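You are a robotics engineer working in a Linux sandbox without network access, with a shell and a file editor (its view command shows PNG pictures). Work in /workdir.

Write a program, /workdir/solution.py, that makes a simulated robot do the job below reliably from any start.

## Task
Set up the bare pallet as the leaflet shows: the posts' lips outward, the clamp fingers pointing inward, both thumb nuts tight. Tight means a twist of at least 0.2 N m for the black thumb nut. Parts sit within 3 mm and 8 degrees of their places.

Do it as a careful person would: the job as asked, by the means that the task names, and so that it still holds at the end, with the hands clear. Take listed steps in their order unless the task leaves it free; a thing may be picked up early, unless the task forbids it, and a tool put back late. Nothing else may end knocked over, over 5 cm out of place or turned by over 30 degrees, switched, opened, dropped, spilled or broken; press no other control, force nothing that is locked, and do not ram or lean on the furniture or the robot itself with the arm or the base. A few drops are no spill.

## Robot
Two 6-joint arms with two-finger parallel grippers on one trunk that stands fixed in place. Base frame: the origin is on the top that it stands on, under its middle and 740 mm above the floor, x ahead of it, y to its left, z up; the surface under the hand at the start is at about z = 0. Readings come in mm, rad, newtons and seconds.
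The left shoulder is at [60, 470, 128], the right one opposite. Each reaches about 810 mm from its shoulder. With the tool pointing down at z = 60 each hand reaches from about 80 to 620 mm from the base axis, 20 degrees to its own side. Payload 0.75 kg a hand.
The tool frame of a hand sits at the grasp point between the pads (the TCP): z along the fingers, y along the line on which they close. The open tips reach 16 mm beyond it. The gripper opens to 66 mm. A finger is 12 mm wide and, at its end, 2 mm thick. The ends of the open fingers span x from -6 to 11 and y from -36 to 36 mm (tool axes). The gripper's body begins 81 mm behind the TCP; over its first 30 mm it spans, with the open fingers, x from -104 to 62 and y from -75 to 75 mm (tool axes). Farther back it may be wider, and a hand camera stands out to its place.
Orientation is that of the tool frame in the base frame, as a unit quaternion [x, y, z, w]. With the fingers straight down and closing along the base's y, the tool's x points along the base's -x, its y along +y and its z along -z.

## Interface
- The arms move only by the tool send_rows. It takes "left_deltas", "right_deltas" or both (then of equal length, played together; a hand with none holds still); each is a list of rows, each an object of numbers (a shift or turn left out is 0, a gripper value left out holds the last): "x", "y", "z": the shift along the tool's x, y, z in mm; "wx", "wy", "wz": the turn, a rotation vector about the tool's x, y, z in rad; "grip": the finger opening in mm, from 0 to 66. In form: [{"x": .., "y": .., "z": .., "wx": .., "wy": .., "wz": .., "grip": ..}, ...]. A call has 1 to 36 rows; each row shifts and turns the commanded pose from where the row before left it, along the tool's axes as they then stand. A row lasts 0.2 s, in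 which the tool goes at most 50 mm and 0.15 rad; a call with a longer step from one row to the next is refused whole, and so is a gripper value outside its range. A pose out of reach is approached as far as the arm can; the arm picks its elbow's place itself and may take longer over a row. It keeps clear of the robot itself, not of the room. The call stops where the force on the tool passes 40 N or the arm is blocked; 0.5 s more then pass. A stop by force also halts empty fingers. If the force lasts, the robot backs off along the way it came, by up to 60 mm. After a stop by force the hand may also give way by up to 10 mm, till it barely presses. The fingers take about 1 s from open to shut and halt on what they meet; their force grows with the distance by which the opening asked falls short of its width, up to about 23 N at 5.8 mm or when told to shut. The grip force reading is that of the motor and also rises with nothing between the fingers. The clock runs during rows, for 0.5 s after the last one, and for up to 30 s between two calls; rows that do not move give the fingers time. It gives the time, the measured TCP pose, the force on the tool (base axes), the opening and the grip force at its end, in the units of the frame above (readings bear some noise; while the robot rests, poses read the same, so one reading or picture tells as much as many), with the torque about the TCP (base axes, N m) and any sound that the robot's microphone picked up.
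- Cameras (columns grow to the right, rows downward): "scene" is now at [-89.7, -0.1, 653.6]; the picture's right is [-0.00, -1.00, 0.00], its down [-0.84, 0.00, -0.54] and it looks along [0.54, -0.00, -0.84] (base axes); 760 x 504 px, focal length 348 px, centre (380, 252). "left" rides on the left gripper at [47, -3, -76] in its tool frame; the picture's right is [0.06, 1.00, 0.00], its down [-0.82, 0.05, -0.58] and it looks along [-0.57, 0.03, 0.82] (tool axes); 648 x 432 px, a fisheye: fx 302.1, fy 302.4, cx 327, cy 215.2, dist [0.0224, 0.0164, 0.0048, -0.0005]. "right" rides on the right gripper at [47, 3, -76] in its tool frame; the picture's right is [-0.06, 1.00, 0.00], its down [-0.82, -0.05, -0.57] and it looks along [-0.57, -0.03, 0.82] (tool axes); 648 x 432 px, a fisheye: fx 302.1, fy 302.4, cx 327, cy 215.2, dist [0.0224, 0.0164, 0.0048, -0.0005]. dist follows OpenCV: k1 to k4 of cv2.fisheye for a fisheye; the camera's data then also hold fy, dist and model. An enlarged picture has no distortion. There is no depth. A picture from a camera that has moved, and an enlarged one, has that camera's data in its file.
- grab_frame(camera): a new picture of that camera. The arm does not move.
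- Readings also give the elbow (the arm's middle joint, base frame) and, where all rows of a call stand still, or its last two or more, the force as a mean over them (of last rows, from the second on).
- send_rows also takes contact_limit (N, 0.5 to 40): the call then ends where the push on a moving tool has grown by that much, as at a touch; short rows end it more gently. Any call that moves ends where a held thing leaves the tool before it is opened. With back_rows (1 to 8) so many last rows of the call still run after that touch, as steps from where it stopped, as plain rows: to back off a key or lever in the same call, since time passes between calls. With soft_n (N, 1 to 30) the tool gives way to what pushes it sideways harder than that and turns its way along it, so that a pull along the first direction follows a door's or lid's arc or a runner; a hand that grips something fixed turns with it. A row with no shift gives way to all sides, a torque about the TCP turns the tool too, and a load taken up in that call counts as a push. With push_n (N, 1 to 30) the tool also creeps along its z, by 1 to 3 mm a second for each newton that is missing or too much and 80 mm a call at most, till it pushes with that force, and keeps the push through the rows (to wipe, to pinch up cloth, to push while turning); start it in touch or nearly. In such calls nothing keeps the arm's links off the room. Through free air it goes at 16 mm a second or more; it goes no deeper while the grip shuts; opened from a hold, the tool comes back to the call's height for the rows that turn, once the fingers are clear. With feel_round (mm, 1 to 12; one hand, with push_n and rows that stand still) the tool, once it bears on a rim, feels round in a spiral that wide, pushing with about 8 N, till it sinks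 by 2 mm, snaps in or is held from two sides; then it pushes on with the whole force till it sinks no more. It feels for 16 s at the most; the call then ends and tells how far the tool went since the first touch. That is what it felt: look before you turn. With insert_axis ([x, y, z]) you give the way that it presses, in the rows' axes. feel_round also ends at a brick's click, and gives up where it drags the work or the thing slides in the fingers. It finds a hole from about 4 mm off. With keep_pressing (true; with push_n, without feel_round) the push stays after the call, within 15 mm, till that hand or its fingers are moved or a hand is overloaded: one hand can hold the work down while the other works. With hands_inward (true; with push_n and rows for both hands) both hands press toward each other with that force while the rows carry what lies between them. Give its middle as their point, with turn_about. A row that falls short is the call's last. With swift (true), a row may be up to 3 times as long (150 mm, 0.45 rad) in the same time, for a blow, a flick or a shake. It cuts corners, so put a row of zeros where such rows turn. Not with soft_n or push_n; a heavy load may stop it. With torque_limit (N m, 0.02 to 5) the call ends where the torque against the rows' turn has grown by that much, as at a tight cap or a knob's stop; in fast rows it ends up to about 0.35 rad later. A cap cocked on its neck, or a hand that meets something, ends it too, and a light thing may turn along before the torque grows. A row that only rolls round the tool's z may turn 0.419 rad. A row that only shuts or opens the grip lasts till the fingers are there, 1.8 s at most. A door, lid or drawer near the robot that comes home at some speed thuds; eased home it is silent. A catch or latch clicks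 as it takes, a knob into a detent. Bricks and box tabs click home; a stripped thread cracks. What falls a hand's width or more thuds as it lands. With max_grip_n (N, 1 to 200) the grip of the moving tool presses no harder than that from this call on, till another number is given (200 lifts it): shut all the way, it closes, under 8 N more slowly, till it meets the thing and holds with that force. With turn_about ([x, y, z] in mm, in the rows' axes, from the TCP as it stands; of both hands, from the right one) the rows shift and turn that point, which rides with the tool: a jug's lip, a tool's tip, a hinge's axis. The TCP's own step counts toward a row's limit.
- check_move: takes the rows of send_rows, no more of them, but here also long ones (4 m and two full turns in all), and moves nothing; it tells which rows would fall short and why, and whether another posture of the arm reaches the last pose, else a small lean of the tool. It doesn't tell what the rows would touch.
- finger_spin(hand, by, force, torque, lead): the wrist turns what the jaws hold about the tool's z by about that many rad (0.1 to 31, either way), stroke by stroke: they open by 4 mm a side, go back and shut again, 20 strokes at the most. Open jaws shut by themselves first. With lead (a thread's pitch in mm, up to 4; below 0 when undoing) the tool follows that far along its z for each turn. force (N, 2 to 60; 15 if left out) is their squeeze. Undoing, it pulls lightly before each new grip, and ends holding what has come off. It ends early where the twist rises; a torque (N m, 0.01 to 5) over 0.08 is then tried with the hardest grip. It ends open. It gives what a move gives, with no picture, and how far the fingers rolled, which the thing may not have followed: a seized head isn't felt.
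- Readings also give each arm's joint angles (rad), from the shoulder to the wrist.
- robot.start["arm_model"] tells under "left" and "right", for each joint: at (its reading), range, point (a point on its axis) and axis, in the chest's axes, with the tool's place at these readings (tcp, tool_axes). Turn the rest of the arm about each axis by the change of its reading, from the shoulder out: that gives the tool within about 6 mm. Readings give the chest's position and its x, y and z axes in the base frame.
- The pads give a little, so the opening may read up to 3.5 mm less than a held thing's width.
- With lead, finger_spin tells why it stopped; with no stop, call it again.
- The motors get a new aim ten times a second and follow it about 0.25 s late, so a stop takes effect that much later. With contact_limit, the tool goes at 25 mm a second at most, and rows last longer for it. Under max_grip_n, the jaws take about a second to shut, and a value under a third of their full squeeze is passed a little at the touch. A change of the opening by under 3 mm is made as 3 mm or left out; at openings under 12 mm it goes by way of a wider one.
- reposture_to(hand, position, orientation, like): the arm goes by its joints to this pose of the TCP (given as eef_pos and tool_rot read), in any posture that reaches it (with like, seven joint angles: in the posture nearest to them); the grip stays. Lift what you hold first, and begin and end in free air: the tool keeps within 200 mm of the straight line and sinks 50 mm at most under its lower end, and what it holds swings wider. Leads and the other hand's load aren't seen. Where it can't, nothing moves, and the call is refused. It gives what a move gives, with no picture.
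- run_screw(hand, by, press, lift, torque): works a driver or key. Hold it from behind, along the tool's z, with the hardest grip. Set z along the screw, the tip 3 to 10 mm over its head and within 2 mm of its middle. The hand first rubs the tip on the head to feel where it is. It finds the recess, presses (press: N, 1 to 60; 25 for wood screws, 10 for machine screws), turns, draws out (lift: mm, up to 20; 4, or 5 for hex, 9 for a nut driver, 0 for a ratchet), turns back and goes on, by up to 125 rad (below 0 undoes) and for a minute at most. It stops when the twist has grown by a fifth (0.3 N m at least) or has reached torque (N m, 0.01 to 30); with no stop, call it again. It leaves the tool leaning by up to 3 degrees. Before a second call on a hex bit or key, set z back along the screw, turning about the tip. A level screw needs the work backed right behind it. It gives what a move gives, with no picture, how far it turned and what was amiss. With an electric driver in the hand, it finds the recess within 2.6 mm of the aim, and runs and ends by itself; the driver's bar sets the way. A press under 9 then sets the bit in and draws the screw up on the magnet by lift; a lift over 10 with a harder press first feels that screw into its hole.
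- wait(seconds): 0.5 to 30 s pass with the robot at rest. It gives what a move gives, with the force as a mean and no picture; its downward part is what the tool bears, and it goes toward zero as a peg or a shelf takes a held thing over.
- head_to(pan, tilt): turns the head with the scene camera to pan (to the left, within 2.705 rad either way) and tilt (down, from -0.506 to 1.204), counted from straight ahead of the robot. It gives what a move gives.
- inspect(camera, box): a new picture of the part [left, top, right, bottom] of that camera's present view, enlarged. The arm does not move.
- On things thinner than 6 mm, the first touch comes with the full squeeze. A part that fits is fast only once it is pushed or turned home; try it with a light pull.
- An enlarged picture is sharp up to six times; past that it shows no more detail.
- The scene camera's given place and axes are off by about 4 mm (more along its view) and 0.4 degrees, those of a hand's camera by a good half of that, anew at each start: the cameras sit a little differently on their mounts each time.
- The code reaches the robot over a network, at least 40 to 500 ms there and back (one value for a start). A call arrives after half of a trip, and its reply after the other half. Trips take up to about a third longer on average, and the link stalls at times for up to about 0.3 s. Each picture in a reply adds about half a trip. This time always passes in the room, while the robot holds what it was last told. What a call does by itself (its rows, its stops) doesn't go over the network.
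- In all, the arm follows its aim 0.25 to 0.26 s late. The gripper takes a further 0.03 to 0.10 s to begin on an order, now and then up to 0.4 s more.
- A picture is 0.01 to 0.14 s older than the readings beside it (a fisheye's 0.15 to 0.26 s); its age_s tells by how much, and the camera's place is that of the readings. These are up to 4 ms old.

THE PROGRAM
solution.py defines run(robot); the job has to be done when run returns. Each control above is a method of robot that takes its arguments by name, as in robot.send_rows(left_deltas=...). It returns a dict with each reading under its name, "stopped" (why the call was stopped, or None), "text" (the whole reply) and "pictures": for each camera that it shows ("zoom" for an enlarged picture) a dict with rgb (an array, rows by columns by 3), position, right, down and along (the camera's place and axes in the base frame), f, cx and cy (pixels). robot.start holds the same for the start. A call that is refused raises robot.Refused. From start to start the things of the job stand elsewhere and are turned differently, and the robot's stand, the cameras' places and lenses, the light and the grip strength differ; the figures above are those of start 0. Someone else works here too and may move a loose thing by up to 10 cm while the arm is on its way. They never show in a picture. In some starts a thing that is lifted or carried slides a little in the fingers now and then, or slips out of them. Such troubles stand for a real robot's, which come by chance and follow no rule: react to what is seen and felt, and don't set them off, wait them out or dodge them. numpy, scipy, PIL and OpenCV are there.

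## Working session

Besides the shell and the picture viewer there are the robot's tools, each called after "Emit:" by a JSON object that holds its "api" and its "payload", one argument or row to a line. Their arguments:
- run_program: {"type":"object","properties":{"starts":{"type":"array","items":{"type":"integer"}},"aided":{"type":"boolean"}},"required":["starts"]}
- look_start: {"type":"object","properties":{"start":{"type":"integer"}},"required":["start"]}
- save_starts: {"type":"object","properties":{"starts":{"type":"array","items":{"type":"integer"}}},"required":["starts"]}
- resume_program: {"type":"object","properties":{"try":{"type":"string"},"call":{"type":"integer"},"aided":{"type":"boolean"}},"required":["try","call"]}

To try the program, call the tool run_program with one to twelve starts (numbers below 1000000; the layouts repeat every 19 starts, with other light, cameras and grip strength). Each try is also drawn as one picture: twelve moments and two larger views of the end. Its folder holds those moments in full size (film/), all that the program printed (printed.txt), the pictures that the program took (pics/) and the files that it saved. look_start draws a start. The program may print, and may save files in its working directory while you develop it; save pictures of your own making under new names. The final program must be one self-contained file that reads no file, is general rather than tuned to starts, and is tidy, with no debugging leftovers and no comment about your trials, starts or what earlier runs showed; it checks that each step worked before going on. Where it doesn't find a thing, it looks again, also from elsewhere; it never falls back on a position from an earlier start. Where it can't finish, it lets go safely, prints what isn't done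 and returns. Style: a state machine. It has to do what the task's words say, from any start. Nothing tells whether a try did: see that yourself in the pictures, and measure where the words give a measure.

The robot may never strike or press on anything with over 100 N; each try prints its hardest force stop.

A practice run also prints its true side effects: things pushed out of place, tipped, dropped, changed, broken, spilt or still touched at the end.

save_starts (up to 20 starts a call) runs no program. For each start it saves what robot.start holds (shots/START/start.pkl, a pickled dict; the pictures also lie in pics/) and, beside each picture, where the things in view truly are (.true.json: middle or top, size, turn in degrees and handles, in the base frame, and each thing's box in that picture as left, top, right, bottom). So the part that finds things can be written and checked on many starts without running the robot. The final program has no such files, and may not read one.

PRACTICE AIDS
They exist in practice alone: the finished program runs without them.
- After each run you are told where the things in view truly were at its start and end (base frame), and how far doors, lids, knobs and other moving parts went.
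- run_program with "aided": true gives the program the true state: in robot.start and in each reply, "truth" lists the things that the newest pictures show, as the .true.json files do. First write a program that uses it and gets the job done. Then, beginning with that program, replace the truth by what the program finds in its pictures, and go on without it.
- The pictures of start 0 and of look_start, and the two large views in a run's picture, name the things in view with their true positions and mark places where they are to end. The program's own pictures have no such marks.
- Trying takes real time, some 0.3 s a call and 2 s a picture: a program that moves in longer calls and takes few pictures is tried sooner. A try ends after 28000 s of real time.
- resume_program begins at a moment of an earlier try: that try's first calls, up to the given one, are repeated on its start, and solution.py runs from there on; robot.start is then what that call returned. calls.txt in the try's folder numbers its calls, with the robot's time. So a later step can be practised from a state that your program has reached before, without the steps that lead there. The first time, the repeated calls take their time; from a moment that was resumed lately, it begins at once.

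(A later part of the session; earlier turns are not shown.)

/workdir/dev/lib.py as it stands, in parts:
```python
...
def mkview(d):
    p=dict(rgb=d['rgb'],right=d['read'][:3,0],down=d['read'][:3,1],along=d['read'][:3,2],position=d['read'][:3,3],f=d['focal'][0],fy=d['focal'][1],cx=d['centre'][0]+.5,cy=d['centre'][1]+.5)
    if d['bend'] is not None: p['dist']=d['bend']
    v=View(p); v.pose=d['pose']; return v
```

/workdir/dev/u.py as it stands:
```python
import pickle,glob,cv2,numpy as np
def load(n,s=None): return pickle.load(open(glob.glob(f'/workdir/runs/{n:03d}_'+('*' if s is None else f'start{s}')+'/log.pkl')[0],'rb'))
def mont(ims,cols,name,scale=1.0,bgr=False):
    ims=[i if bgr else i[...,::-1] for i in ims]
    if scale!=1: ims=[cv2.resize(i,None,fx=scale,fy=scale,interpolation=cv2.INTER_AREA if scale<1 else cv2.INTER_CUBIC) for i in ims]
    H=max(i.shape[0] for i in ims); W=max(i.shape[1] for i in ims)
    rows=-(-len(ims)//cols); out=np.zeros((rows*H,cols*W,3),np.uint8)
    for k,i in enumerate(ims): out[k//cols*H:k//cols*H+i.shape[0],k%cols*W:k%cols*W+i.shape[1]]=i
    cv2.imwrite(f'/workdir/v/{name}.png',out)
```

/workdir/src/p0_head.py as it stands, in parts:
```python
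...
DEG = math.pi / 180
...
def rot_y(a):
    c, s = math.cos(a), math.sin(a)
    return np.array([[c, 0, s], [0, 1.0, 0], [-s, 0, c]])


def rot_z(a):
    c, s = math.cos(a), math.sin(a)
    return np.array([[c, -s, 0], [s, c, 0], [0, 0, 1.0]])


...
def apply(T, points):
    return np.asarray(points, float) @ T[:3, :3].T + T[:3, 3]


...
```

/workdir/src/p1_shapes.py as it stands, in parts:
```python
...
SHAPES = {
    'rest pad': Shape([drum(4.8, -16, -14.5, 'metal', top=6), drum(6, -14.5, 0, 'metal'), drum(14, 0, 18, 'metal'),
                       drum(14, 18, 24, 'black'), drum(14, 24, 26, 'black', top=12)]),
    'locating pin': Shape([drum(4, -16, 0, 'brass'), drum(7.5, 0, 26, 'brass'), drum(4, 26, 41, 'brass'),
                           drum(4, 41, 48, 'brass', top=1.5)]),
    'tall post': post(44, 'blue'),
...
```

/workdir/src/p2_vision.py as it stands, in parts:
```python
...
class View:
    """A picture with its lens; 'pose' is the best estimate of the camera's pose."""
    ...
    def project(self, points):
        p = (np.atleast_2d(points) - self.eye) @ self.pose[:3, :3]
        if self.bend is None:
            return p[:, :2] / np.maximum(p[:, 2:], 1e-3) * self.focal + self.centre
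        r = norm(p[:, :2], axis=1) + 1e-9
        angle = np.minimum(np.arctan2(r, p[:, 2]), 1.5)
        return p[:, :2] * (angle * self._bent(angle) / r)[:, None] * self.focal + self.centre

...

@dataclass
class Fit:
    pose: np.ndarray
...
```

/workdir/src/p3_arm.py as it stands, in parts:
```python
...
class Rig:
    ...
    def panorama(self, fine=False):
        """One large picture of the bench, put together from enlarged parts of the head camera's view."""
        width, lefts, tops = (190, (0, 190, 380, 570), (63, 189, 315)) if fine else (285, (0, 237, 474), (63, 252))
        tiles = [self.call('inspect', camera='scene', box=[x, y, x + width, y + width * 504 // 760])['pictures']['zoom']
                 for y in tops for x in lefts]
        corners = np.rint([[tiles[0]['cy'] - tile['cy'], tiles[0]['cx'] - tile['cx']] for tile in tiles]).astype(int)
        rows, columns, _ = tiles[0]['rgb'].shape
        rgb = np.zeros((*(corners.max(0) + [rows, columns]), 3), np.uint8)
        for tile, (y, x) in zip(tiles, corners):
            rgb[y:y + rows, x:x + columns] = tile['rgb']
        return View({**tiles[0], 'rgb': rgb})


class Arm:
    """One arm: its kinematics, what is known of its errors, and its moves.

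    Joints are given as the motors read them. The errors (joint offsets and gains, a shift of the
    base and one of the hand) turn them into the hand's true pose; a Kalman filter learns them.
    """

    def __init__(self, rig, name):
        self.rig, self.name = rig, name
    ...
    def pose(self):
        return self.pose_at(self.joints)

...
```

Emit:
{"api": "run_program", "payload": {
  "starts": [19,20,21,22,23,24,25,26,27,28],
  "aided": true
}}

```text
start 19: the program ran to its end; ended at 11 s after 24 calls; force stops 0; side effects: none; picture: runs/019_start19/film.png
truly, at the start (base frame, mm): tall corner post middle [376.0, 460.0, 37.0], turned 118.0 degrees; tall corner post middle [568.0, 224.0, 37.0], turned 7.0 degrees; short corner post middle [192.0, 40.0, 28.0], turned 78.0 degrees; short corner post middle [206.0, -27.0, 28.0], turned 26.0 degrees; rest pad middle [175.0, 152.0, 14.0], turned -9.0 degrees; locating pin middle [240.0, 270.0, 38.0], turned -100.0 degrees; rest pad middle [522.0, 206.0, 21.0], turned 103.0 degrees; locating pin middle [230.0, 209.0, 38.0], turned -100.0 degrees; spacer sleeve middle [521.0, -118.0, 18.0], turned 180.0 degrees; clamp finger middle [188.0, -147.0, 6.0], turned 19.0 degrees; spacer sleeve middle [153.0, -280.0, 18.0], turned -5.0 degrees; clamp finger middle [409.0, -250.0, 6.0], turned -148.0 degrees; black thumb nut middle [238.0, -310.0, 8.0], turned 60.0 degrees; black thumb nut middle [345.0, -286.0, 8.0], turned 21.0 degrees; bare pallet middle [390.0, 10.0, 47.0], turned -90.0 degrees; post block middle [455.0, 305.0, 11.0], turned -90.0 degrees
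truly, at the end (base frame, mm): tall corner post middle [376.0, 460.0, 37.0], turned 118.0 degrees; tall corner post middle [568.0, 224.0, 37.0], turned 7.0 degrees; short corner post middle [192.0, 40.0, 28.0], turned 78.0 degrees; short corner post middle [206.0, -27.0, 28.0], turned 26.0 degrees; rest pad middle [175.0, 152.0, 14.0], turned -9.0 degrees; locating pin middle [240.0, 270.0, 38.0], turned -100.0 degrees; rest pad middle [522.0, 206.0, 21.0], turned 103.0 degrees; locating pin middle [230.0, 209.0, 38.0], turned -100.0 degrees; spacer sleeve middle [521.0, -118.0, 18.0], turned 180.0 degrees; clamp finger middle [188.0, -147.0, 6.0], turned 19.0 degrees; spacer sleeve middle [153.0, -280.0, 18.0], turned -5.0 degrees; clamp finger middle [409.0, -250.0, 6.0], turned -148.0 degrees; black thumb nut middle [238.0, -310.0, 8.0], turned 60.0 degrees; black thumb nut middle [345.0, -286.0, 8.0], turned 21.0 degrees; post block middle [455.0, 305.0, 11.0], turned -90.0 degrees; pin block middle [205.0, 245.0, 11.0], turned -100.0 degrees
16 10.520415306091309

start 20: the program ran to its end; ended at 17 s after 24 calls; force stops 0; side effects: none; picture: runs/019_start20/film.png
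truly, at the start (base frame, mm): tall corner post middle [542.0, 189.0, 37.0], turned -44.0 degrees; tall corner post middle [178.0, 184.0, 37.0], turned 145.0 degrees; short corner post middle [581.0, 250.0, 28.0], turned -125.0 degrees; short corner post middle [530.0, -53.0, 28.0], turned 73.0 degrees; rest pad middle [227.0, 282.0, 21.0], turned -3.0 degrees; locating pin middle [331.0, 336.0, 38.0], turned -90.0 degrees; rest pad middle [238.0, 113.0, 21.0], turned 56.0 degrees; locating pin middle [331.0, 274.0, 38.0], turned -90.0 degrees; spacer sleeve middle [273.0, -308.0, 18.0], turned -19.0 degrees; clamp finger middle [133.0, -91.0, 6.0], turned -52.0 degrees; spacer sleeve middle [554.0, -412.0, 18.0], turned 20.0 degrees; clamp finger middle [348.0, -375.0, 6.0], turned -159.0 degrees; black thumb nut middle [428.0, -220.0, 8.0], turned 141.0 degrees; black thumb nut middle [235.0, -143.0, 8.0], turned 118.0 degrees; pin block middle [300.0, 305.0, 11.0], turned -90.0 degrees; post block middle [455.0, 305.0, 11.0], turned -90.0 degrees
truly, at the end (base frame, mm): tall corner post middle [542.0, 189.0, 37.0], turned -44.0 degrees; tall corner post middle [178.0, 184.0, 37.0], turned 145.0 degrees; short corner post middle [581.0, 250.0, 28.0], turned -125.0 degrees; short corner post middle [530.0, -53.0, 28.0], turned 73.0 degrees; rest pad middle [227.0, 282.0, 21.0], turned -3.0 degrees; locating pin middle [331.0, 336.0, 38.0], turned -90.0 degrees; rest pad middle [238.0, 113.0, 21.0], turned 56.0 degrees; locating pin middle [331.0, 274.0, 38.0], turned -90.0 degrees; spacer sleeve middle [273.0, -308.0, 18.0], turned -19.0 degrees; clamp finger middle [133.0, -91.0, 6.0], turned -52.0 degrees; spacer sleeve middle [554.0, -412.0, 18.0],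 turned 20.0 degrees; clamp finger middle [348.0, -375.0, 6.0], turned -159.0 degrees; black thumb nut middle [428.0, -220.0, 8.0], turned 141.0 degrees; black thumb nut middle [235.0, -143.0, 8.0], turned 118.0 degrees; pin block middle [300.0, 305.0, 11.0], turned -90.0 degrees; post block middle [455.0, 305.0, 11.0], turned -90.0 degrees
16 13.861824750900269

start 21: the program ran to its end; ended at 13 s after 24 calls; force stops 0; side effects: none; picture: runs/019_start21/film.png
truly, at the start (base frame, mm): tall corner post middle [91.0, 31.0, 37.0], turned -90.0 degrees; tall corner post middle [152.0, 59.0, 37.0], turned -92.0 degrees; short corner post middle [462.0, 71.0, 28.0], turned 19.0 degrees; short corner post middle [487.0, -43.0, 28.0], turned -7.0 degrees; rest pad middle [201.0, -36.0, 21.0], turned 92.0 degrees; locating pin middle [282.0, 215.0, 38.0], turned -98.0 degrees; rest pad middle [254.0, 288.0, 21.0], turned -179.0 degrees; locating pin middle [273.0, 154.0, 38.0], turned -98.0 degrees; spacer sleeve middle [384.0, -452.0, 18.0], turned 99.0 degrees; clamp finger middle [317.0, -357.0, 6.0], turned 0.0 degrees; spacer sleeve middle [220.0, -90.0, 18.0], turned 117.0 degrees; clamp finger middle [183.0, -171.0, 6.0], turned -35.0 degrees; black thumb nut middle [473.0, -237.0, 8.0], turned -90.0 degrees; black thumb nut middle [545.0, -354.0, 8.0], turned 78.0 degrees; bare pallet middle [340.0, -90.0, 47.0], turned -90.0 degrees; post block middle [405.0, 205.0, 11.0], turned -90.0 degrees
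truly, at the end (base frame, mm): tall corner post middle [91.0, 31.0, 37.0], turned -90.0 degrees; tall corner post middle [152.0, 59.0, 37.0], turned -92.0 degrees; short corner post middle [462.0, 71.0, 28.0], turned 19.0 degrees; short corner post middle [487.0, -43.0, 28.0], turned -7.0 degrees; rest pad middle [201.0, -36.0, 21.0], turned 92.0 degrees; locating pin middle [282.0, 215.0, 38.0], turned -98.0 degrees; rest pad middle [254.0, 288.0, 21.0], turned -179.0 degrees; locating pin middle [273.0, 154.0, 38.0], turned -98.0 degrees; spacer sleeve middle [384.0, -452.0, 18.0], turned 99.0 degrees; clamp finger middle [317.0, -357.0, 6.0], turned 0.0 degrees; spacer sleeve middle [220.0, -90.0, 18.0], turned 117.0 degrees; clamp finger middle [183.0, -171.0, 6.0], turned -35.0 degrees; black thumb nut middle [473.0, -237.0, 8.0], turned -90.0 degrees; black thumb nut middle [545.0, -354.0, 8.0], turned 78.0 degrees; post block middle [405.0, 205.0, 11.0], turned -90.0 degrees; pin block middle [247.0, 189.0, 11.0], turned -98.0 degrees
16 13.132757186889648

start 22: the program ran to its end; ended at 8 s after 24 calls; force stops 0; side effects: none; picture: runs/019_start22/film.png
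truly, at the start (base frame, mm): tall corner post middle [290.0, 456.0, 37.0], turned 4.0 degrees; tall corner post middle [120.0, 61.0, 37.0], turned -76.0 degrees; short corner post middle [289.0, 228.0, 28.0], turned 6.0 degrees; short corner post middle [429.0, 139.0, 28.0], turned -82.0 degrees; rest pad middle [64.0, 48.0, 21.0], turned 178.0 degrees; locating pin middle [203.0, 303.0, 38.0], turned -99.0 degrees; rest pad middle [199.0, 387.0, 21.0], turned -3.0 degrees; locating pin middle [194.0, 241.0, 38.0], turned -99.0 degrees; spacer sleeve middle [336.0, -220.0, 18.0], turned -71.0 degrees; clamp finger middle [6.0, -261.0, 6.0], turned 107.0 degrees; spacer sleeve middle [399.0, -314.0, 18.0], turned 59.0 degrees; clamp finger middle [102.0, -145.0, 6.0], turned 39.0 degrees; black thumb nut middle [136.0, 0.0, 8.0], turned 147.0 degrees; black thumb nut middle [427.0, -146.0, 8.0], turned -80.0 degrees; post block middle [355.0, 305.0, 11.0], turned -90.0 degrees; pin block middle [168.0, 277.0, 11.0], turned -99.0 degrees
truly, at the end (base frame, mm): tall corner post middle [290.0, 456.0, 37.0], turned 4.0 degrees; tall corner post middle [120.0, 61.0, 37.0], turned -76.0 degrees; short corner post middle [289.0, 228.0, 28.0], turned 6.0 degrees; short corner post middle [429.0, 139.0, 28.0], turned -82.0 degrees; rest pad middle [64.0, 48.0, 21.0], turned 178.0 degrees; locating pin middle [203.0, 303.0, 38.0], turned -99.0 degrees; rest pad middle [199.0, 387.0, 21.0], turned -3.0 degrees; locating pin middle [194.0, 241.0, 38.0], turned -99.0 degrees; spacer sleeve middle [336.0, -220.0, 18.0], turned -71.0 degrees; clamp finger middle [6.0, -261.0, 6.0], turned 107.0 degrees; spacer sleeve middle [399.0, -314.0, 18.0], turned 59.0 degrees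; clamp finger middle [102.0, -145.0, 6.0], turned 39.0 degrees; black thumb nut middle [136.0, 0.0, 8.0], turned 147.0 degrees; black thumb nut middle [427.0, -146.0, 8.0], turned -80.0 degrees; post block middle [355.0, 305.0, 11.0], turned -90.0 degrees; pin block middle [168.0, 277.0, 11.0], turned -99.0 degrees
16 11.61364197731018

start 23: the program ran to its end; ended at 22 s after 24 calls; force stops 0; side effects: none; picture: runs/019_start23/film.png
truly, at the start (base frame, mm): tall corner post middle [457.0, 449.0, 37.0], turned -48.0 degrees; tall corner post middle [510.0, 228.0, 37.0], turned -42.0 degrees; short corner post middle [196.0, 178.0, 28.0], turned 34.0 degrees; short corner post middle [550.0, 436.0, 28.0], turned -81.0 degrees; rest pad middle [100.0, 68.0, 21.0], turned 170.0 degrees; locating pin middle [347.0, 332.0, 38.0], turned -85.0 degrees; rest pad middle [385.0, 426.0, 21.0], turned -29.0 degrees; locating pin middle [352.0, 270.0, 38.0], turned -85.0 degrees; spacer sleeve middle [256.0, 38.0, 18.0], turned 131.0 degrees; clamp finger middle [337.0, -388.0, 6.0], turned 115.0 degrees; clamp finger middle [630.0, -155.0, 6.0], turned 59.0 degrees; black thumb nut middle [536.0, -179.0, 8.0], turned 8.0 degrees; black thumb nut middle [266.0, -34.0, 8.0], turned 7.0 degrees; bare pallet middle [390.0, 10.0, 47.0], turned -90.0 degrees; pin block middle [319.0, 298.0, 11.0], turned -85.0 degrees; post block middle [455.0, 305.0, 11.0], turned -90.0 degrees
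truly, at the end (base frame, mm): tall corner post middle [457.0, 449.0, 37.0], turned -48.0 degrees; tall corner post middle [510.0, 228.0, 37.0], turned -42.0 degrees; short corner post middle [196.0, 178.0, 28.0], turned 34.0 degrees; short corner post middle [550.0, 436.0, 28.0], turned -81.0 degrees; rest pad middle [100.0, 68.0, 21.0], turned 170.0 degrees; locating pin middle [347.0, 332.0, 38.0], turned -85.0 degrees; rest pad middle [385.0, 426.0, 21.0], turned -29.0 degrees; locating pin middle [352.0, 270.0, 38.0], turned -85.0 degrees; spacer sleeve middle [256.0, 38.0, 18.0], turned 131.0 degrees; clamp finger middle [337.0, -388.0, 6.0], turned 115.0 degrees; spacer sleeve middle [558.0, -363.0, 18.0], turned 157.0 degrees; clamp finger middle [630.0, -155.0, 6.0], turned 59.0 degrees; black thumb nut middle [536.0, -179.0, 8.0], turned 8.0 degrees; black thumb nut middle [266.0, -34.0, 8.0], turned 7.0 degrees; pin block middle [319.0, 298.0, 11.0], turned -85.0 degrees; post block middle [455.0, 305.0, 11.0], turned -90.0 degrees
16 12.852839469909668

start 24: the program ran to its end; ended at 16 s after 24 calls; force stops 0; side effects: none; picture: runs/019_start24/film.png
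truly, at the start (base frame, mm): tall corner post middle [300.0, 455.0, 37.0], turned 10.0 degrees; tall corner post middle [364.0, 231.0, 37.0], turned 90.0 degrees; short corner post middle [516.0, 38.0, 28.0], turned -171.0 degrees; short corner post middle [597.0, 287.0, 28.0], turned -171.0 degrees; rest pad middle [261.0, 130.0, 21.0], turned -138.0 degrees; locating pin middle [231.0, 347.0, 38.0], turned -84.0 degrees; rest pad middle [521.0, 174.0, 21.0], turned 4.0 degrees; locating pin middle [237.0, 285.0, 38.0], turned -84.0 degrees; spacer sleeve middle [393.0, -252.0, 18.0], turned 33.0 degrees; clamp finger middle [158.0, 48.0, 6.0], turned -52.0 degrees; spacer sleeve middle [450.0, -233.0, 18.0], turned 140.0 degrees; clamp finger middle [320.0, -249.0, 6.0], turned 136.0 degrees; black thumb nut middle [184.0, -354.0, 8.0], turned 150.0 degrees; black thumb nut middle [455.0, -325.0, 8.0], turned -146.0 degrees; bare pallet middle [390.0, 10.0, 47.0], turned -90.0 degrees; post block middle [455.0, 305.0, 11.0], turned -90.0 degrees
truly, at the end (base frame, mm): tall corner post middle [300.0, 455.0, 37.0], turned 10.0 degrees; tall corner post middle [364.0, 231.0, 37.0], turned 90.0 degrees; short corner post middle [516.0, 38.0, 28.0], turned -171.0 degrees; short corner post middle [597.0, 287.0, 28.0], turned -171.0 degrees; rest pad middle [261.0, 130.0, 21.0], turned -138.0 degrees; locating pin middle [231.0, 347.0, 38.0], turned -84.0 degrees; rest pad middle [521.0, 174.0, 21.0], turned 4.0 degrees; locating pin middle [237.0, 285.0, 38.0], turned -84.0 degrees; spacer sleeve middle [393.0, -252.0, 18.0], turned 33.0 degrees; clamp finger middle [158.0, 48.0, 6.0], turned -52.0 degrees; spacer sleeve middle [450.0, -233.0, 18.0], turned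 140.0 degrees; clamp finger middle [320.0, -249.0, 6.0], turned 136.0 degrees; black thumb nut middle [184.0, -354.0, 8.0], turned 150.0 degrees; black thumb nut middle [455.0, -325.0, 8.0], turned -146.0 degrees; pin block middle [203.0, 313.0, 11.0], turned -84.0 degrees; post block middle [455.0, 305.0, 11.0], turned -90.0 degrees
16 13.119476318359375

start 25: the program ran to its end; ended at 13 s after 24 calls; force stops 0; side effects: none; picture: runs/019_start25/film.png
truly, at the start (base frame, mm): tall corner post middle [510.0, 267.0, 37.0], turned -122.0 degrees; tall corner post middle [495.0, 121.0, 37.0], turned -61.0 degrees; short corner post middle [508.0, 342.0, 13.0], turned 115.0 degrees; short corner post middle [194.0, 32.0, 28.0], turned 62.0 degrees; rest pad middle [121.0, 85.0, 21.0], turned -111.0 degrees; locating pin middle [289.0, 302.0, 38.0], turned -90.0 degrees; rest pad middle [95.0, 205.0, 21.0], turned -69.0 degrees; locating pin middle [290.0, 240.0, 38.0], turned -90.0 degrees; spacer sleeve middle [229.0, -369.0, 18.0], turned 72.0 degrees; clamp finger middle [135.0, -25.0, 6.0], turned 163.0 degrees; spacer sleeve middle [66.0, -58.0, 18.0], turned 56.0 degrees; clamp finger middle [439.0, -271.0, 6.0], turned 78.0 degrees; black thumb nut middle [122.0, -201.0, 8.0], turned -167.0 degrees; black thumb nut middle [217.0, -433.0, 8.0], turned -47.0 degrees; post block middle [395.0, 282.0, 11.0], turned -86.0 degrees; pin block middle [259.0, 271.0, 11.0], turned -90.0 degrees
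truly, at the end (base frame, mm): tall corner post middle [510.0, 267.0, 37.0], turned -122.0 degrees; tall corner post middle [495.0, 121.0, 37.0], turned -61.0 degrees; short corner post middle [508.0, 342.0, 13.0], turned 115.0 degrees; short corner post middle [194.0, 32.0, 28.0], turned 62.0 degrees; rest pad middle [121.0, 85.0, 21.0], turned -111.0 degrees; locating pin middle [289.0, 302.0, 38.0], turned -90.0 degrees; rest pad middle [95.0, 205.0, 21.0], turned -69.0 degrees; locating pin middle [290.0, 240.0, 38.0], turned -90.0 degrees; spacer sleeve middle [229.0, -369.0, 18.0], turned 72.0 degrees; clamp finger middle [135.0, -25.0, 6.0], turned 163.0 degrees; spacer sleeve middle [66.0, -58.0, 18.0], turned 56.0 degrees; clamp finger middle [439.0, -271.0, 6.0], turned 78.0 degrees; black thumb nut middle [122.0, -201.0, 8.0], turned -167.0 degrees; black thumb nut middle [217.0, -433.0, 8.0], turned -47.0 degrees; post block middle [395.0, 282.0, 11.0], turned -86.0 degrees; pin block middle [259.0, 271.0, 11.0], turned -90.0 degrees
16 11.44858717918396

start 26: the program ran to its end; ended at 17 s after 24 calls; force stops 0; side effects: none; picture: runs/019_start26/film.png
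truly, at the start (base frame, mm): tall corner post middle [478.0, 202.0, 37.0], turned 160.0 degrees; tall corner post middle [220.0, 107.0, 37.0], turned 180.0 degrees; short corner post middle [258.0, 447.0, 28.0], turned 136.0 degrees; short corner post middle [498.0, 272.0, 28.0], turned -46.0 degrees; rest pad middle [244.0, 505.0, 21.0], turned 13.0 degrees; locating pin middle [281.0, 369.0, 38.0], turned -89.0 degrees; rest pad middle [179.0, 218.0, 21.0], turned -60.0 degrees; locating pin middle [282.0, 307.0, 38.0], turned -89.0 degrees; spacer sleeve middle [126.0, -100.0, 18.0], turned 107.0 degrees; clamp finger middle [341.0, -178.0, 6.0], turned 4.0 degrees; spacer sleeve middle [156.0, -189.0, 18.0], turned 132.0 degrees; clamp finger middle [220.0, -238.0, 6.0], turned -6.0 degrees; black thumb nut middle [449.0, -216.0, 8.0], turned 73.0 degrees; black thumb nut middle [478.0, -22.0, 8.0], turned -33.0 degrees; bare pallet middle [340.0, 60.0, 47.0], turned -90.0 degrees; pin block middle [250.0, 337.0, 11.0], turned -89.0 degrees
truly, at the end (base frame, mm): tall corner post middle [478.0, 202.0, 37.0], turned 160.0 degrees; tall corner post middle [220.0, 107.0, 37.0], turned 180.0 degrees; short corner post middle [258.0, 447.0, 28.0], turned 136.0 degrees; short corner post middle [498.0, 272.0, 28.0], turned -46.0 degrees; rest pad middle [244.0, 505.0, 21.0], turned 13.0 degrees; locating pin middle [281.0, 369.0, 38.0], turned -89.0 degrees; rest pad middle [179.0, 218.0, 21.0], turned -60.0 degrees; locating pin middle [282.0, 307.0, 38.0], turned -89.0 degrees; spacer sleeve middle [126.0, -100.0, 18.0], turned 107.0 degrees; clamp finger middle [341.0, -178.0, 6.0], turned 4.0 degrees; spacer sleeve middle [156.0, -189.0, 18.0], turned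 132.0 degrees; clamp finger middle [220.0, -238.0, 6.0], turned -6.0 degrees; black thumb nut middle [449.0, -216.0, 8.0], turned 73.0 degrees; black thumb nut middle [478.0, -22.0, 8.0], turned -33.0 degrees; post block middle [405.0, 355.0, 11.0], turned -90.0 degrees; pin block middle [250.0, 337.0, 11.0], turned -89.0 degrees
16 13.780713558197021

start 27: the program ran to its end; ended at 11 s after 24 calls; force stops 0; side effects: none; picture: runs/019_start27/film.png
truly, at the start (base frame, mm): tall corner post middle [438.0, 466.0, 37.0], turned -172.0 degrees; tall corner post middle [561.0, 372.0, 37.0], turned 135.0 degrees; short corner post middle [169.0, 64.0, 28.0], turned 153.0 degrees; short corner post middle [252.0, 79.0, 28.0], turned -79.0 degrees; rest pad middle [180.0, 172.0, 21.0], turned -140.0 degrees; locating pin middle [341.0, 378.0, 38.0], turned -86.0 degrees; rest pad middle [187.0, -5.0, 21.0], turned 143.0 degrees; locating pin middle [345.0, 316.0, 38.0], turned -86.0 degrees; spacer sleeve middle [134.0, -122.0, 18.0], turned 138.0 degrees; clamp finger middle [536.0, -136.0, 6.0], turned 89.0 degrees; spacer sleeve middle [421.0, -337.0, 18.0], turned 84.0 degrees; clamp finger middle [598.0, -347.0, 6.0], turned -118.0 degrees; black thumb nut middle [297.0, -413.0, 8.0], turned 115.0 degrees; black thumb nut middle [518.0, -257.0, 8.0], turned -117.0 degrees; bare pallet middle [390.0, 10.0, 47.0], turned -90.0 degrees; pin block middle [312.0, 345.0, 11.0], turned -86.0 degrees
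truly, at the end (base frame, mm): tall corner post middle [438.0, 466.0, 37.0], turned -172.0 degrees; tall corner post middle [561.0, 372.0, 37.0], turned 135.0 degrees; short corner post middle [169.0, 64.0, 28.0], turned 153.0 degrees; short corner post middle [252.0, 79.0, 28.0], turned -79.0 degrees; rest pad middle [180.0, 172.0, 21.0], turned -140.0 degrees; locating pin middle [341.0, 378.0, 38.0], turned -86.0 degrees; rest pad middle [187.0, -5.0, 21.0], turned 143.0 degrees; locating pin middle [345.0, 316.0, 38.0], turned -86.0 degrees; spacer sleeve middle [134.0, -122.0, 18.0], turned 138.0 degrees; clamp finger middle [536.0, -136.0, 6.0], turned 89.0 degrees; spacer sleeve middle [421.0, -337.0, 18.0], turned 84.0 degrees; clamp finger middle [598.0, -347.0, 6.0], turned -118.0 degrees; black thumb nut middle [297.0, -413.0, 8.0], turned 115.0 degrees; black thumb nut middle [518.0, -257.0, 8.0], turned -117.0 degrees; pin block middle [312.0, 345.0, 11.0], turned -86.0 degrees; post block middle [455.0, 305.0, 11.0], turned -90.0 degrees
16 10.399327278137207

start 28: the program ran to its end; ended at 10 s after 24 calls; force stops 0; side effects: none; picture: runs/019_start28/film.png
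truly, at the start (base frame, mm): tall corner post middle [538.0, 157.0, 37.0], turned 162.0 degrees; tall corner post middle [257.0, 64.0, 37.0], turned -148.0 degrees; short corner post middle [359.0, 403.0, 28.0], turned 40.0 degrees; short corner post middle [537.0, 39.0, 28.0], turned -117.0 degrees; rest pad middle [267.0, 133.0, 21.0], turned 159.0 degrees; locating pin middle [244.0, 334.0, 38.0], turned -88.0 degrees; rest pad middle [333.0, 325.0, 21.0], turned 90.0 degrees; locating pin middle [246.0, 272.0, 38.0], turned -88.0 degrees; spacer sleeve middle [220.0, -158.0, 18.0], turned -93.0 degrees; clamp finger middle [622.0, -377.0, 6.0], turned 105.0 degrees; spacer sleeve middle [270.0, -264.0, 18.0], turned 61.0 degrees; clamp finger middle [225.0, -89.0, 6.0], turned -128.0 degrees; black thumb nut middle [400.0, -280.0, 8.0], turned 69.0 degrees; black thumb nut middle [207.0, -344.0, 8.0], turned -115.0 degrees; bare pallet middle [390.0, 10.0, 47.0], turned -90.0 degrees; pin block middle [214.0, 302.0, 11.0], turned -88.0 degrees
truly, at the end (base frame, mm): tall corner post middle [538.0, 157.0, 37.0], turned 162.0 degrees; tall corner post middle [257.0, 64.0, 37.0], turned -148.0 degrees; short corner post middle [359.0, 403.0, 28.0], turned 40.0 degrees; short corner post middle [537.0, 39.0, 28.0], turned -117.0 degrees; rest pad middle [267.0, 133.0, 21.0], turned 159.0 degrees; locating pin middle [244.0, 334.0, 38.0], turned -88.0 degrees; rest pad middle [333.0, 325.0, 21.0], turned 90.0 degrees; locating pin middle [246.0, 272.0, 38.0], turned -88.0 degrees; spacer sleeve middle [220.0, -158.0, 18.0], turned -93.0 degrees; clamp finger middle [622.0, -377.0, 6.0], turned 105.0 degrees; spacer sleeve middle [270.0, -264.0, 18.0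], turned 61.0 degrees; clamp finger middle [225.0, -89.0, 6.0], turned -128.0 degrees; black thumb nut middle [400.0, -280.0, 8.0], turned 69.0 degrees; black thumb nut middle [207.0, -344.0, 8.0], turned -115.0 degrees; pin block middle [214.0, 302.0, 11.0], turned -88.0 degrees; post block middle [455.0, 305.0, 11.0], turned -90.0 degrees
16 9.608449935913086
```

```bash
cd /workdir/dev; cat > c3.py <<'E'
from lib import *
L=load(19,23)
print([e['view']['rgb'].shape for e in L],[e['view']['focal'] for e in L])
mont([L[0]['view']['rgb']],1,'t0',1)
E
python3 c3.py
```

```text
[(1008, 2024, 3), (1512, 3040, 3), (504, 760, 3)] [array([988.4, 988.4]), array([1482.6, 1482.6]), array([370.6, 370.6])]
```

View /workdir/v/t0.png

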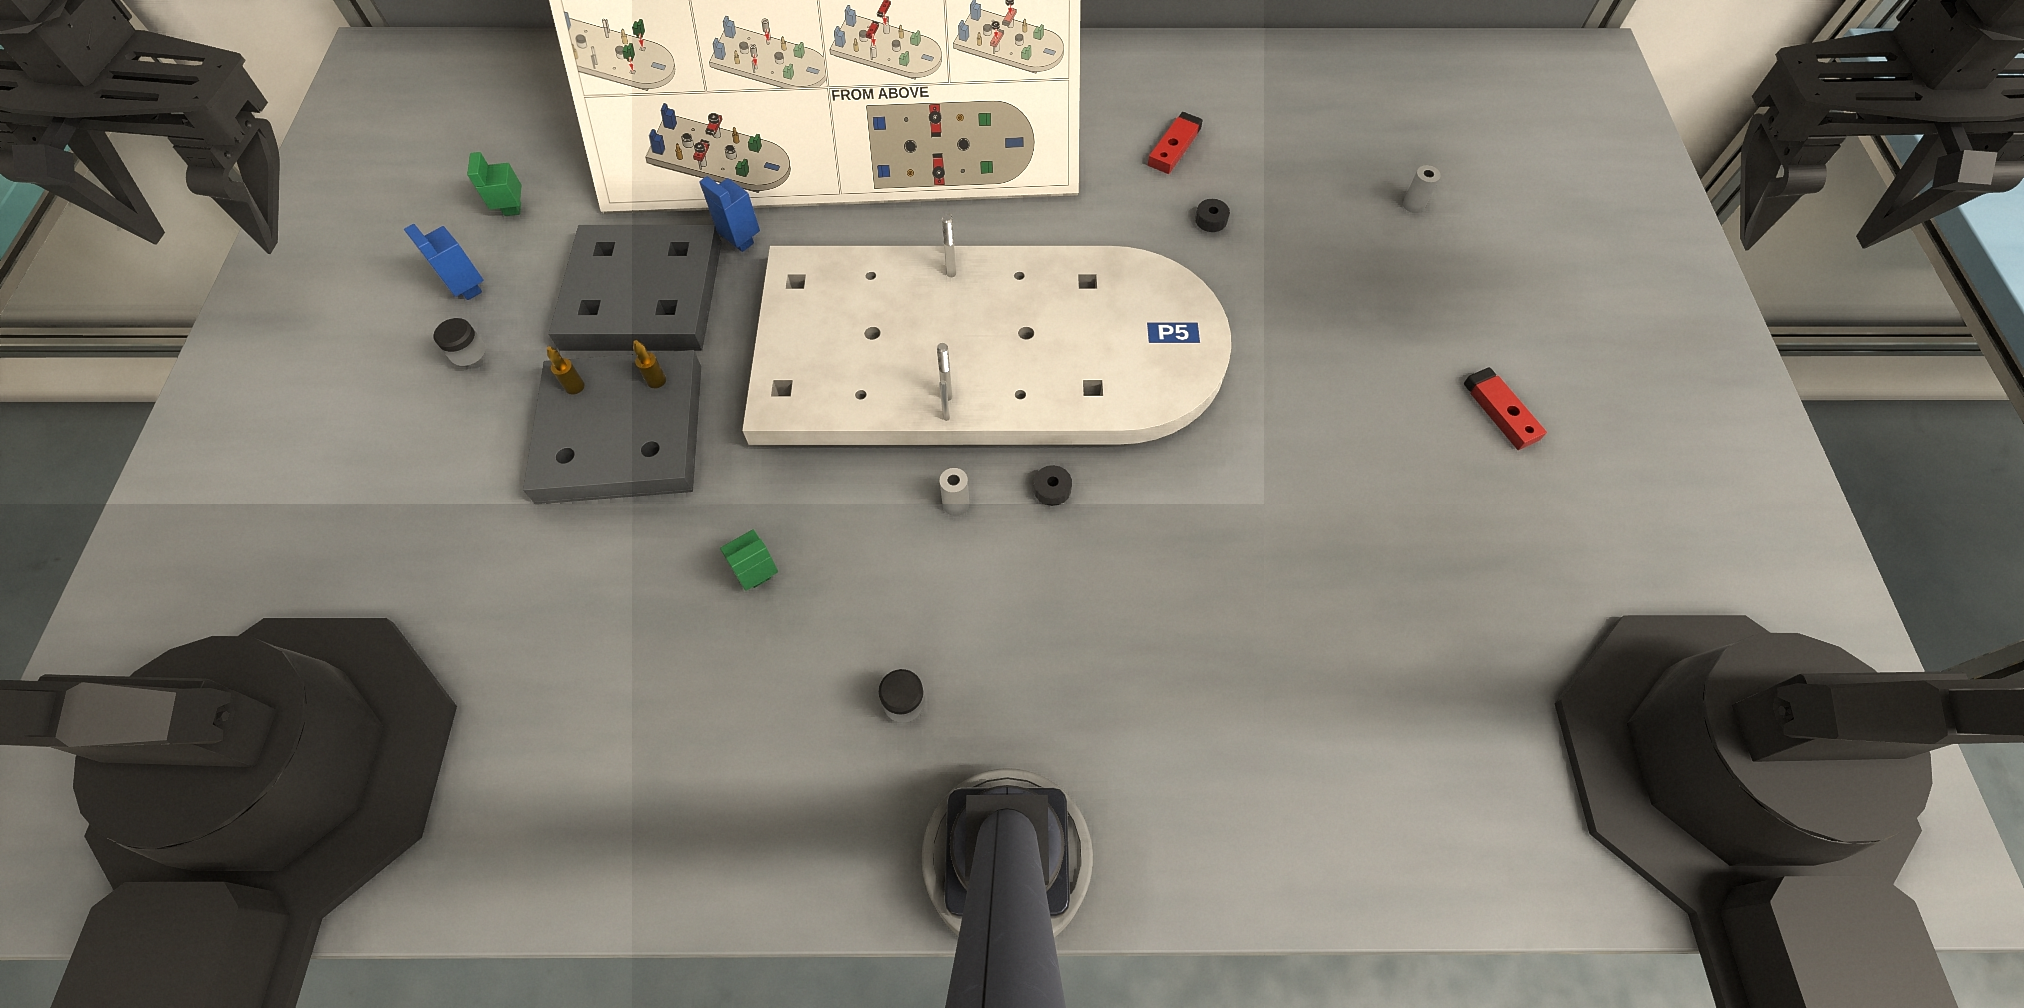

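```bash
cd /workdir/dev; python3 - <<'E'
p='/workdir/src/p3_arm.py'; s=open(p).read()
a=s.index("        corners = np.rint([[tiles[0]"); b=s.index("class Arm:")
s=s[:a]+"        return stitched(tiles)\n\n\n"+s[b:]
open(p,'w').write(s)
p='/workdir/src/p2_vision.py'; s=open(p).read()
s=s.replace("@dataclass\nclass Fit:",'''def stitched(tiles):
    """One view from equally enlarged parts of a picture, with their exposure evened out."""
    corners = np.rint([[tiles[0]['cy'] - tile['cy'], tiles[0]['cx'] - tile['cx']] for tile in tiles]).astype(int)
    rows, columns, _ = tiles[0]['rgb'].shape
    rgb = np.zeros((*(corners.max(0) + [rows, columns]), 3), np.float32)
    for tile, (y, x) in zip(tiles, corners):
        part = tile['rgb'].astype(np.float32)
        seams = [(rgb[y:y + rows, x - 1], part[:, 0])] if x else []
        seams += [(rgb[y - 1, x:x + columns], part[0])] if y else []
        gain = np.median(np.vstack([(old + 1) / (new + 1) for old, new in seams]), 0) if seams else 1
        rgb[y:y + rows, x:x + columns] = part * gain
    return View({**tiles[0], 'rgb': rgb})


@dataclass
class Fit:''')
open(p,'w').write(s)
E
ls ../runs/019_start23/pics | head -8; cat ../runs/019_start23/pics/*_zoom*.json | head -c 400; echo
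cat >> lib.py <<'E'
import json,os,time
def pics(n,s):
    out=[]
    for f in sorted(glob.glob(f'/workdir/runs/{n:03d}_start{s}/pics/*.png')):
        d=json.load(open(f[:-4]+'.json')); d['rgb']=cv2.imread(f)[...,::-1].copy(); d['file']=f; out.append(d)
    return out
NAME={'tall corner post':'tall post','short corner post':'short post','black thumb nut':'thumb nut'}
E
cat > c4.py <<'E'
from lib import *
from scipy.optimize import least_squares
for s in range(19,29):
    L=load(19,s); v=mkview(L[2]['view']); g=v.rgb.astype(float).mean(2); t=np.median(g[250:330,250:510])
    m=cv2.morphologyEx((g>1.27*t).astype('u1'),cv2.MORPH_CLOSE,np.ones((3,3)))
    n,lab,st,c=cv2.connectedComponentsWithStats(m)
    k=[i for i in range(1,n) if abs(c[i,0]-380)<90 and c[i,1]<150 and st[i,4]>3000]
    if not k: print(s,'none'); continue
    k=min(k,key=lambda i:c[i,1]); P=np.argwhere(lab==k)[:,::-1].astype(np.float32)
    h=cv2.convexHull(P); q=cv2.approxPolyDP(h,4,True)[:,0]
    if len(q)!=4 or q[:,1].min()<1: print(s,'quad',q.tolist()); continue
    q=q[np.argsort(q[:,1])]; top=q[:2][np.argsort(q[:2,0])]; bot=q[2:][np.argsort(q[2:,0])]
    def C(p): x,y,a,l,w,h=p; T=pose(rot_z(a*DEG)@rot_y(l*DEG),(x,y,0)); return apply(T,[[0,w/2,0],[0,-w/2,0],[0,w/2,h],[0,-w/2,h]])
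    r=least_squares(lambda p:(v.project(C(p))-np.vstack([bot,top])).ravel(),[570,0,0,15,430,300]); print(s,r.x,round(r.cost,1))
E
python3 c4.py
```

```text
000_left.json
000_left.png
000_right.json
000_right.png
000_scene.json
000_scene.png
001_left.json
001_left.png
{"position": [-94.9, 0.1, 648.3], "right": [0.0005, -1.0, 0.0], "down": [-0.8819, -0.0005, -0.4714], "along": [0.4714, 0.0002, -0.8819], "f": 988.4, "cx": 1013.3, "cy": 504.0, "age_s": 0.027}{"position": [-94.9, 0.1, 648.3], "right": [0.0005, -1.0, 0.0], "down": [-0.8819, -0.0005, -0.4714], "along": [0.4714, 0.0002, -0.8819], "f": 988.4, "cx": 381.3, "cy": 504.0, "age_s": 0.024}{"position": [-94.9
19 [560.26 -32.85  -0.51  30.19 422.79 300.85] 0.1
20 quad [[472.0, 10.0], [456.0, 144.0], [316.0, 144.0], [305.0, 137.0], [290.0, 11.0]]
21 quad [[672.0, 0.0], [626.0, 76.0], [488.0, 157.0], [331.0, 158.0], [192.0, 64.0], [156.0, 2.0]]
22 [491.96  -4.04   0.35  28.67 419.98 301.92] 0.1
23 quad [[403.0, 135.0], [225.0, 141.0], [191.0, 0.0], [405.0, 0.0]]
24 quad [[475.0, 0.0], [459.0, 140.0], [295.0, 142.0], [275.0, 0.0]]
25 quad [[502.0, 0.0], [480.0, 147.0], [312.0, 148.0], [295.0, 0.0]]
26 quad [[452.0, 0.0], [439.0, 139.0], [260.0, 138.0], [249.0, 132.0], [226.0, 0.0]]
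27 quad [[466.0, 0.0], [450.0, 140.0], [291.0, 139.0], [273.0, 0.0]]
28 quad [[610.0, 0.0], [576.0, 56.0], [454.0, 146.0], [304.0, 142.0], [290.0, 7.0]]
```

```bash
cd /workdir/dev; cat >> lib.py <<'E'
def panos(n,s):
    P=[p for p in pics(n,s) if 'zoom' in p['file'] and p['rgb'].shape[1]==760]; return stitched(P[:6]),stitched(P[6:18])
def truth_of(s):
    import re
    T=json.load(open(glob.glob(f'/workdir/shots/{s%19}/pics/*scene.true.json')[0]))['things']; return T
def truth_pose(t):
    k=NAME.get(t['name'],t['name']); sh=SHAPES[k]; R=rot_z((t['yaw']+(180 if 'post' in k else 270 if 'finger' in k else 0))*DEG)
    return pose(R,np.array(t['centre'])-R@sh.middle)
E
cat > c5.py <<'E'
from lib import *
import collections
ims=[]; S=collections.defaultdict(list)
for s in range(19,29):
    v,_=panos(19,s); lev=np.median(v.image[500:750,500:1500].reshape(-1,3),0)
    for t in truth_of(s):
        k=NAME.get(t['name'],t['name']); p=v.project(np.array(t['centre']))[0].astype(int)
        if 'nut' in k: p[1]+=9
        if 'finger' in k: p=v.project(apply(truth_pose(t),[18,0,12]))[0].astype(int)
        if 'pad' in k: p=v.project(np.array(t['centre'])+[0,0,21])[0].astype(int)
        S[k].append(np.median(v.image[p[1]-3:p[1]+4,p[0]-3:p[0]+4].reshape(-1,3),0)/lev)
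    m=v.rgb[:230,500:1400]; ims.append(np.clip(m,0,255).astype('u1'))
for k,a in S.items(): a=np.array(a); print(k,np.percentile(a,10,axis=0),np.median(a,0),np.percentile(a,90,axis=0))
mont(ims,3,'t0',.7)
E
python3 c5.py
```

```text
tall post [0.25 0.47 0.85] [0.29 0.51 0.95] [0.35 0.59 1.08]
short post [0.26 0.65 0.36] [0.33 0.76 0.44] [0.41 0.9  0.52]
rest pad [0.26 0.26 0.25] [0.33 0.31 0.3 ] [0.37 0.36 0.35]
locating pin [0.38 0.31 0.06] [0.61 0.43 0.11] [0.83 0.56 0.19]
spacer sleeve [0.8  0.79 0.78] [0.85 0.85 0.83] [1.29 1.27 1.24]
clamp finger [1.23 0.34 0.29] [1.32 0.4  0.35] [1.39 0.46 0.4 ]
thumb nut [0.27 0.26 0.26] [0.36 0.35 0.35] [0.4  0.39 0.38]
bare pallet [1.43 1.37 1.29] [1.47 1.41 1.35] [1.53 1.46 1.38]
pin block [0.55 0.56 0.57] [0.57 0.58 0.59] [0.59 0.59 0.6 ]
post block [0.55 0.55 0.56] [0.58 0.59 0.6 ] [0.58 0.59 0.6 ]
```

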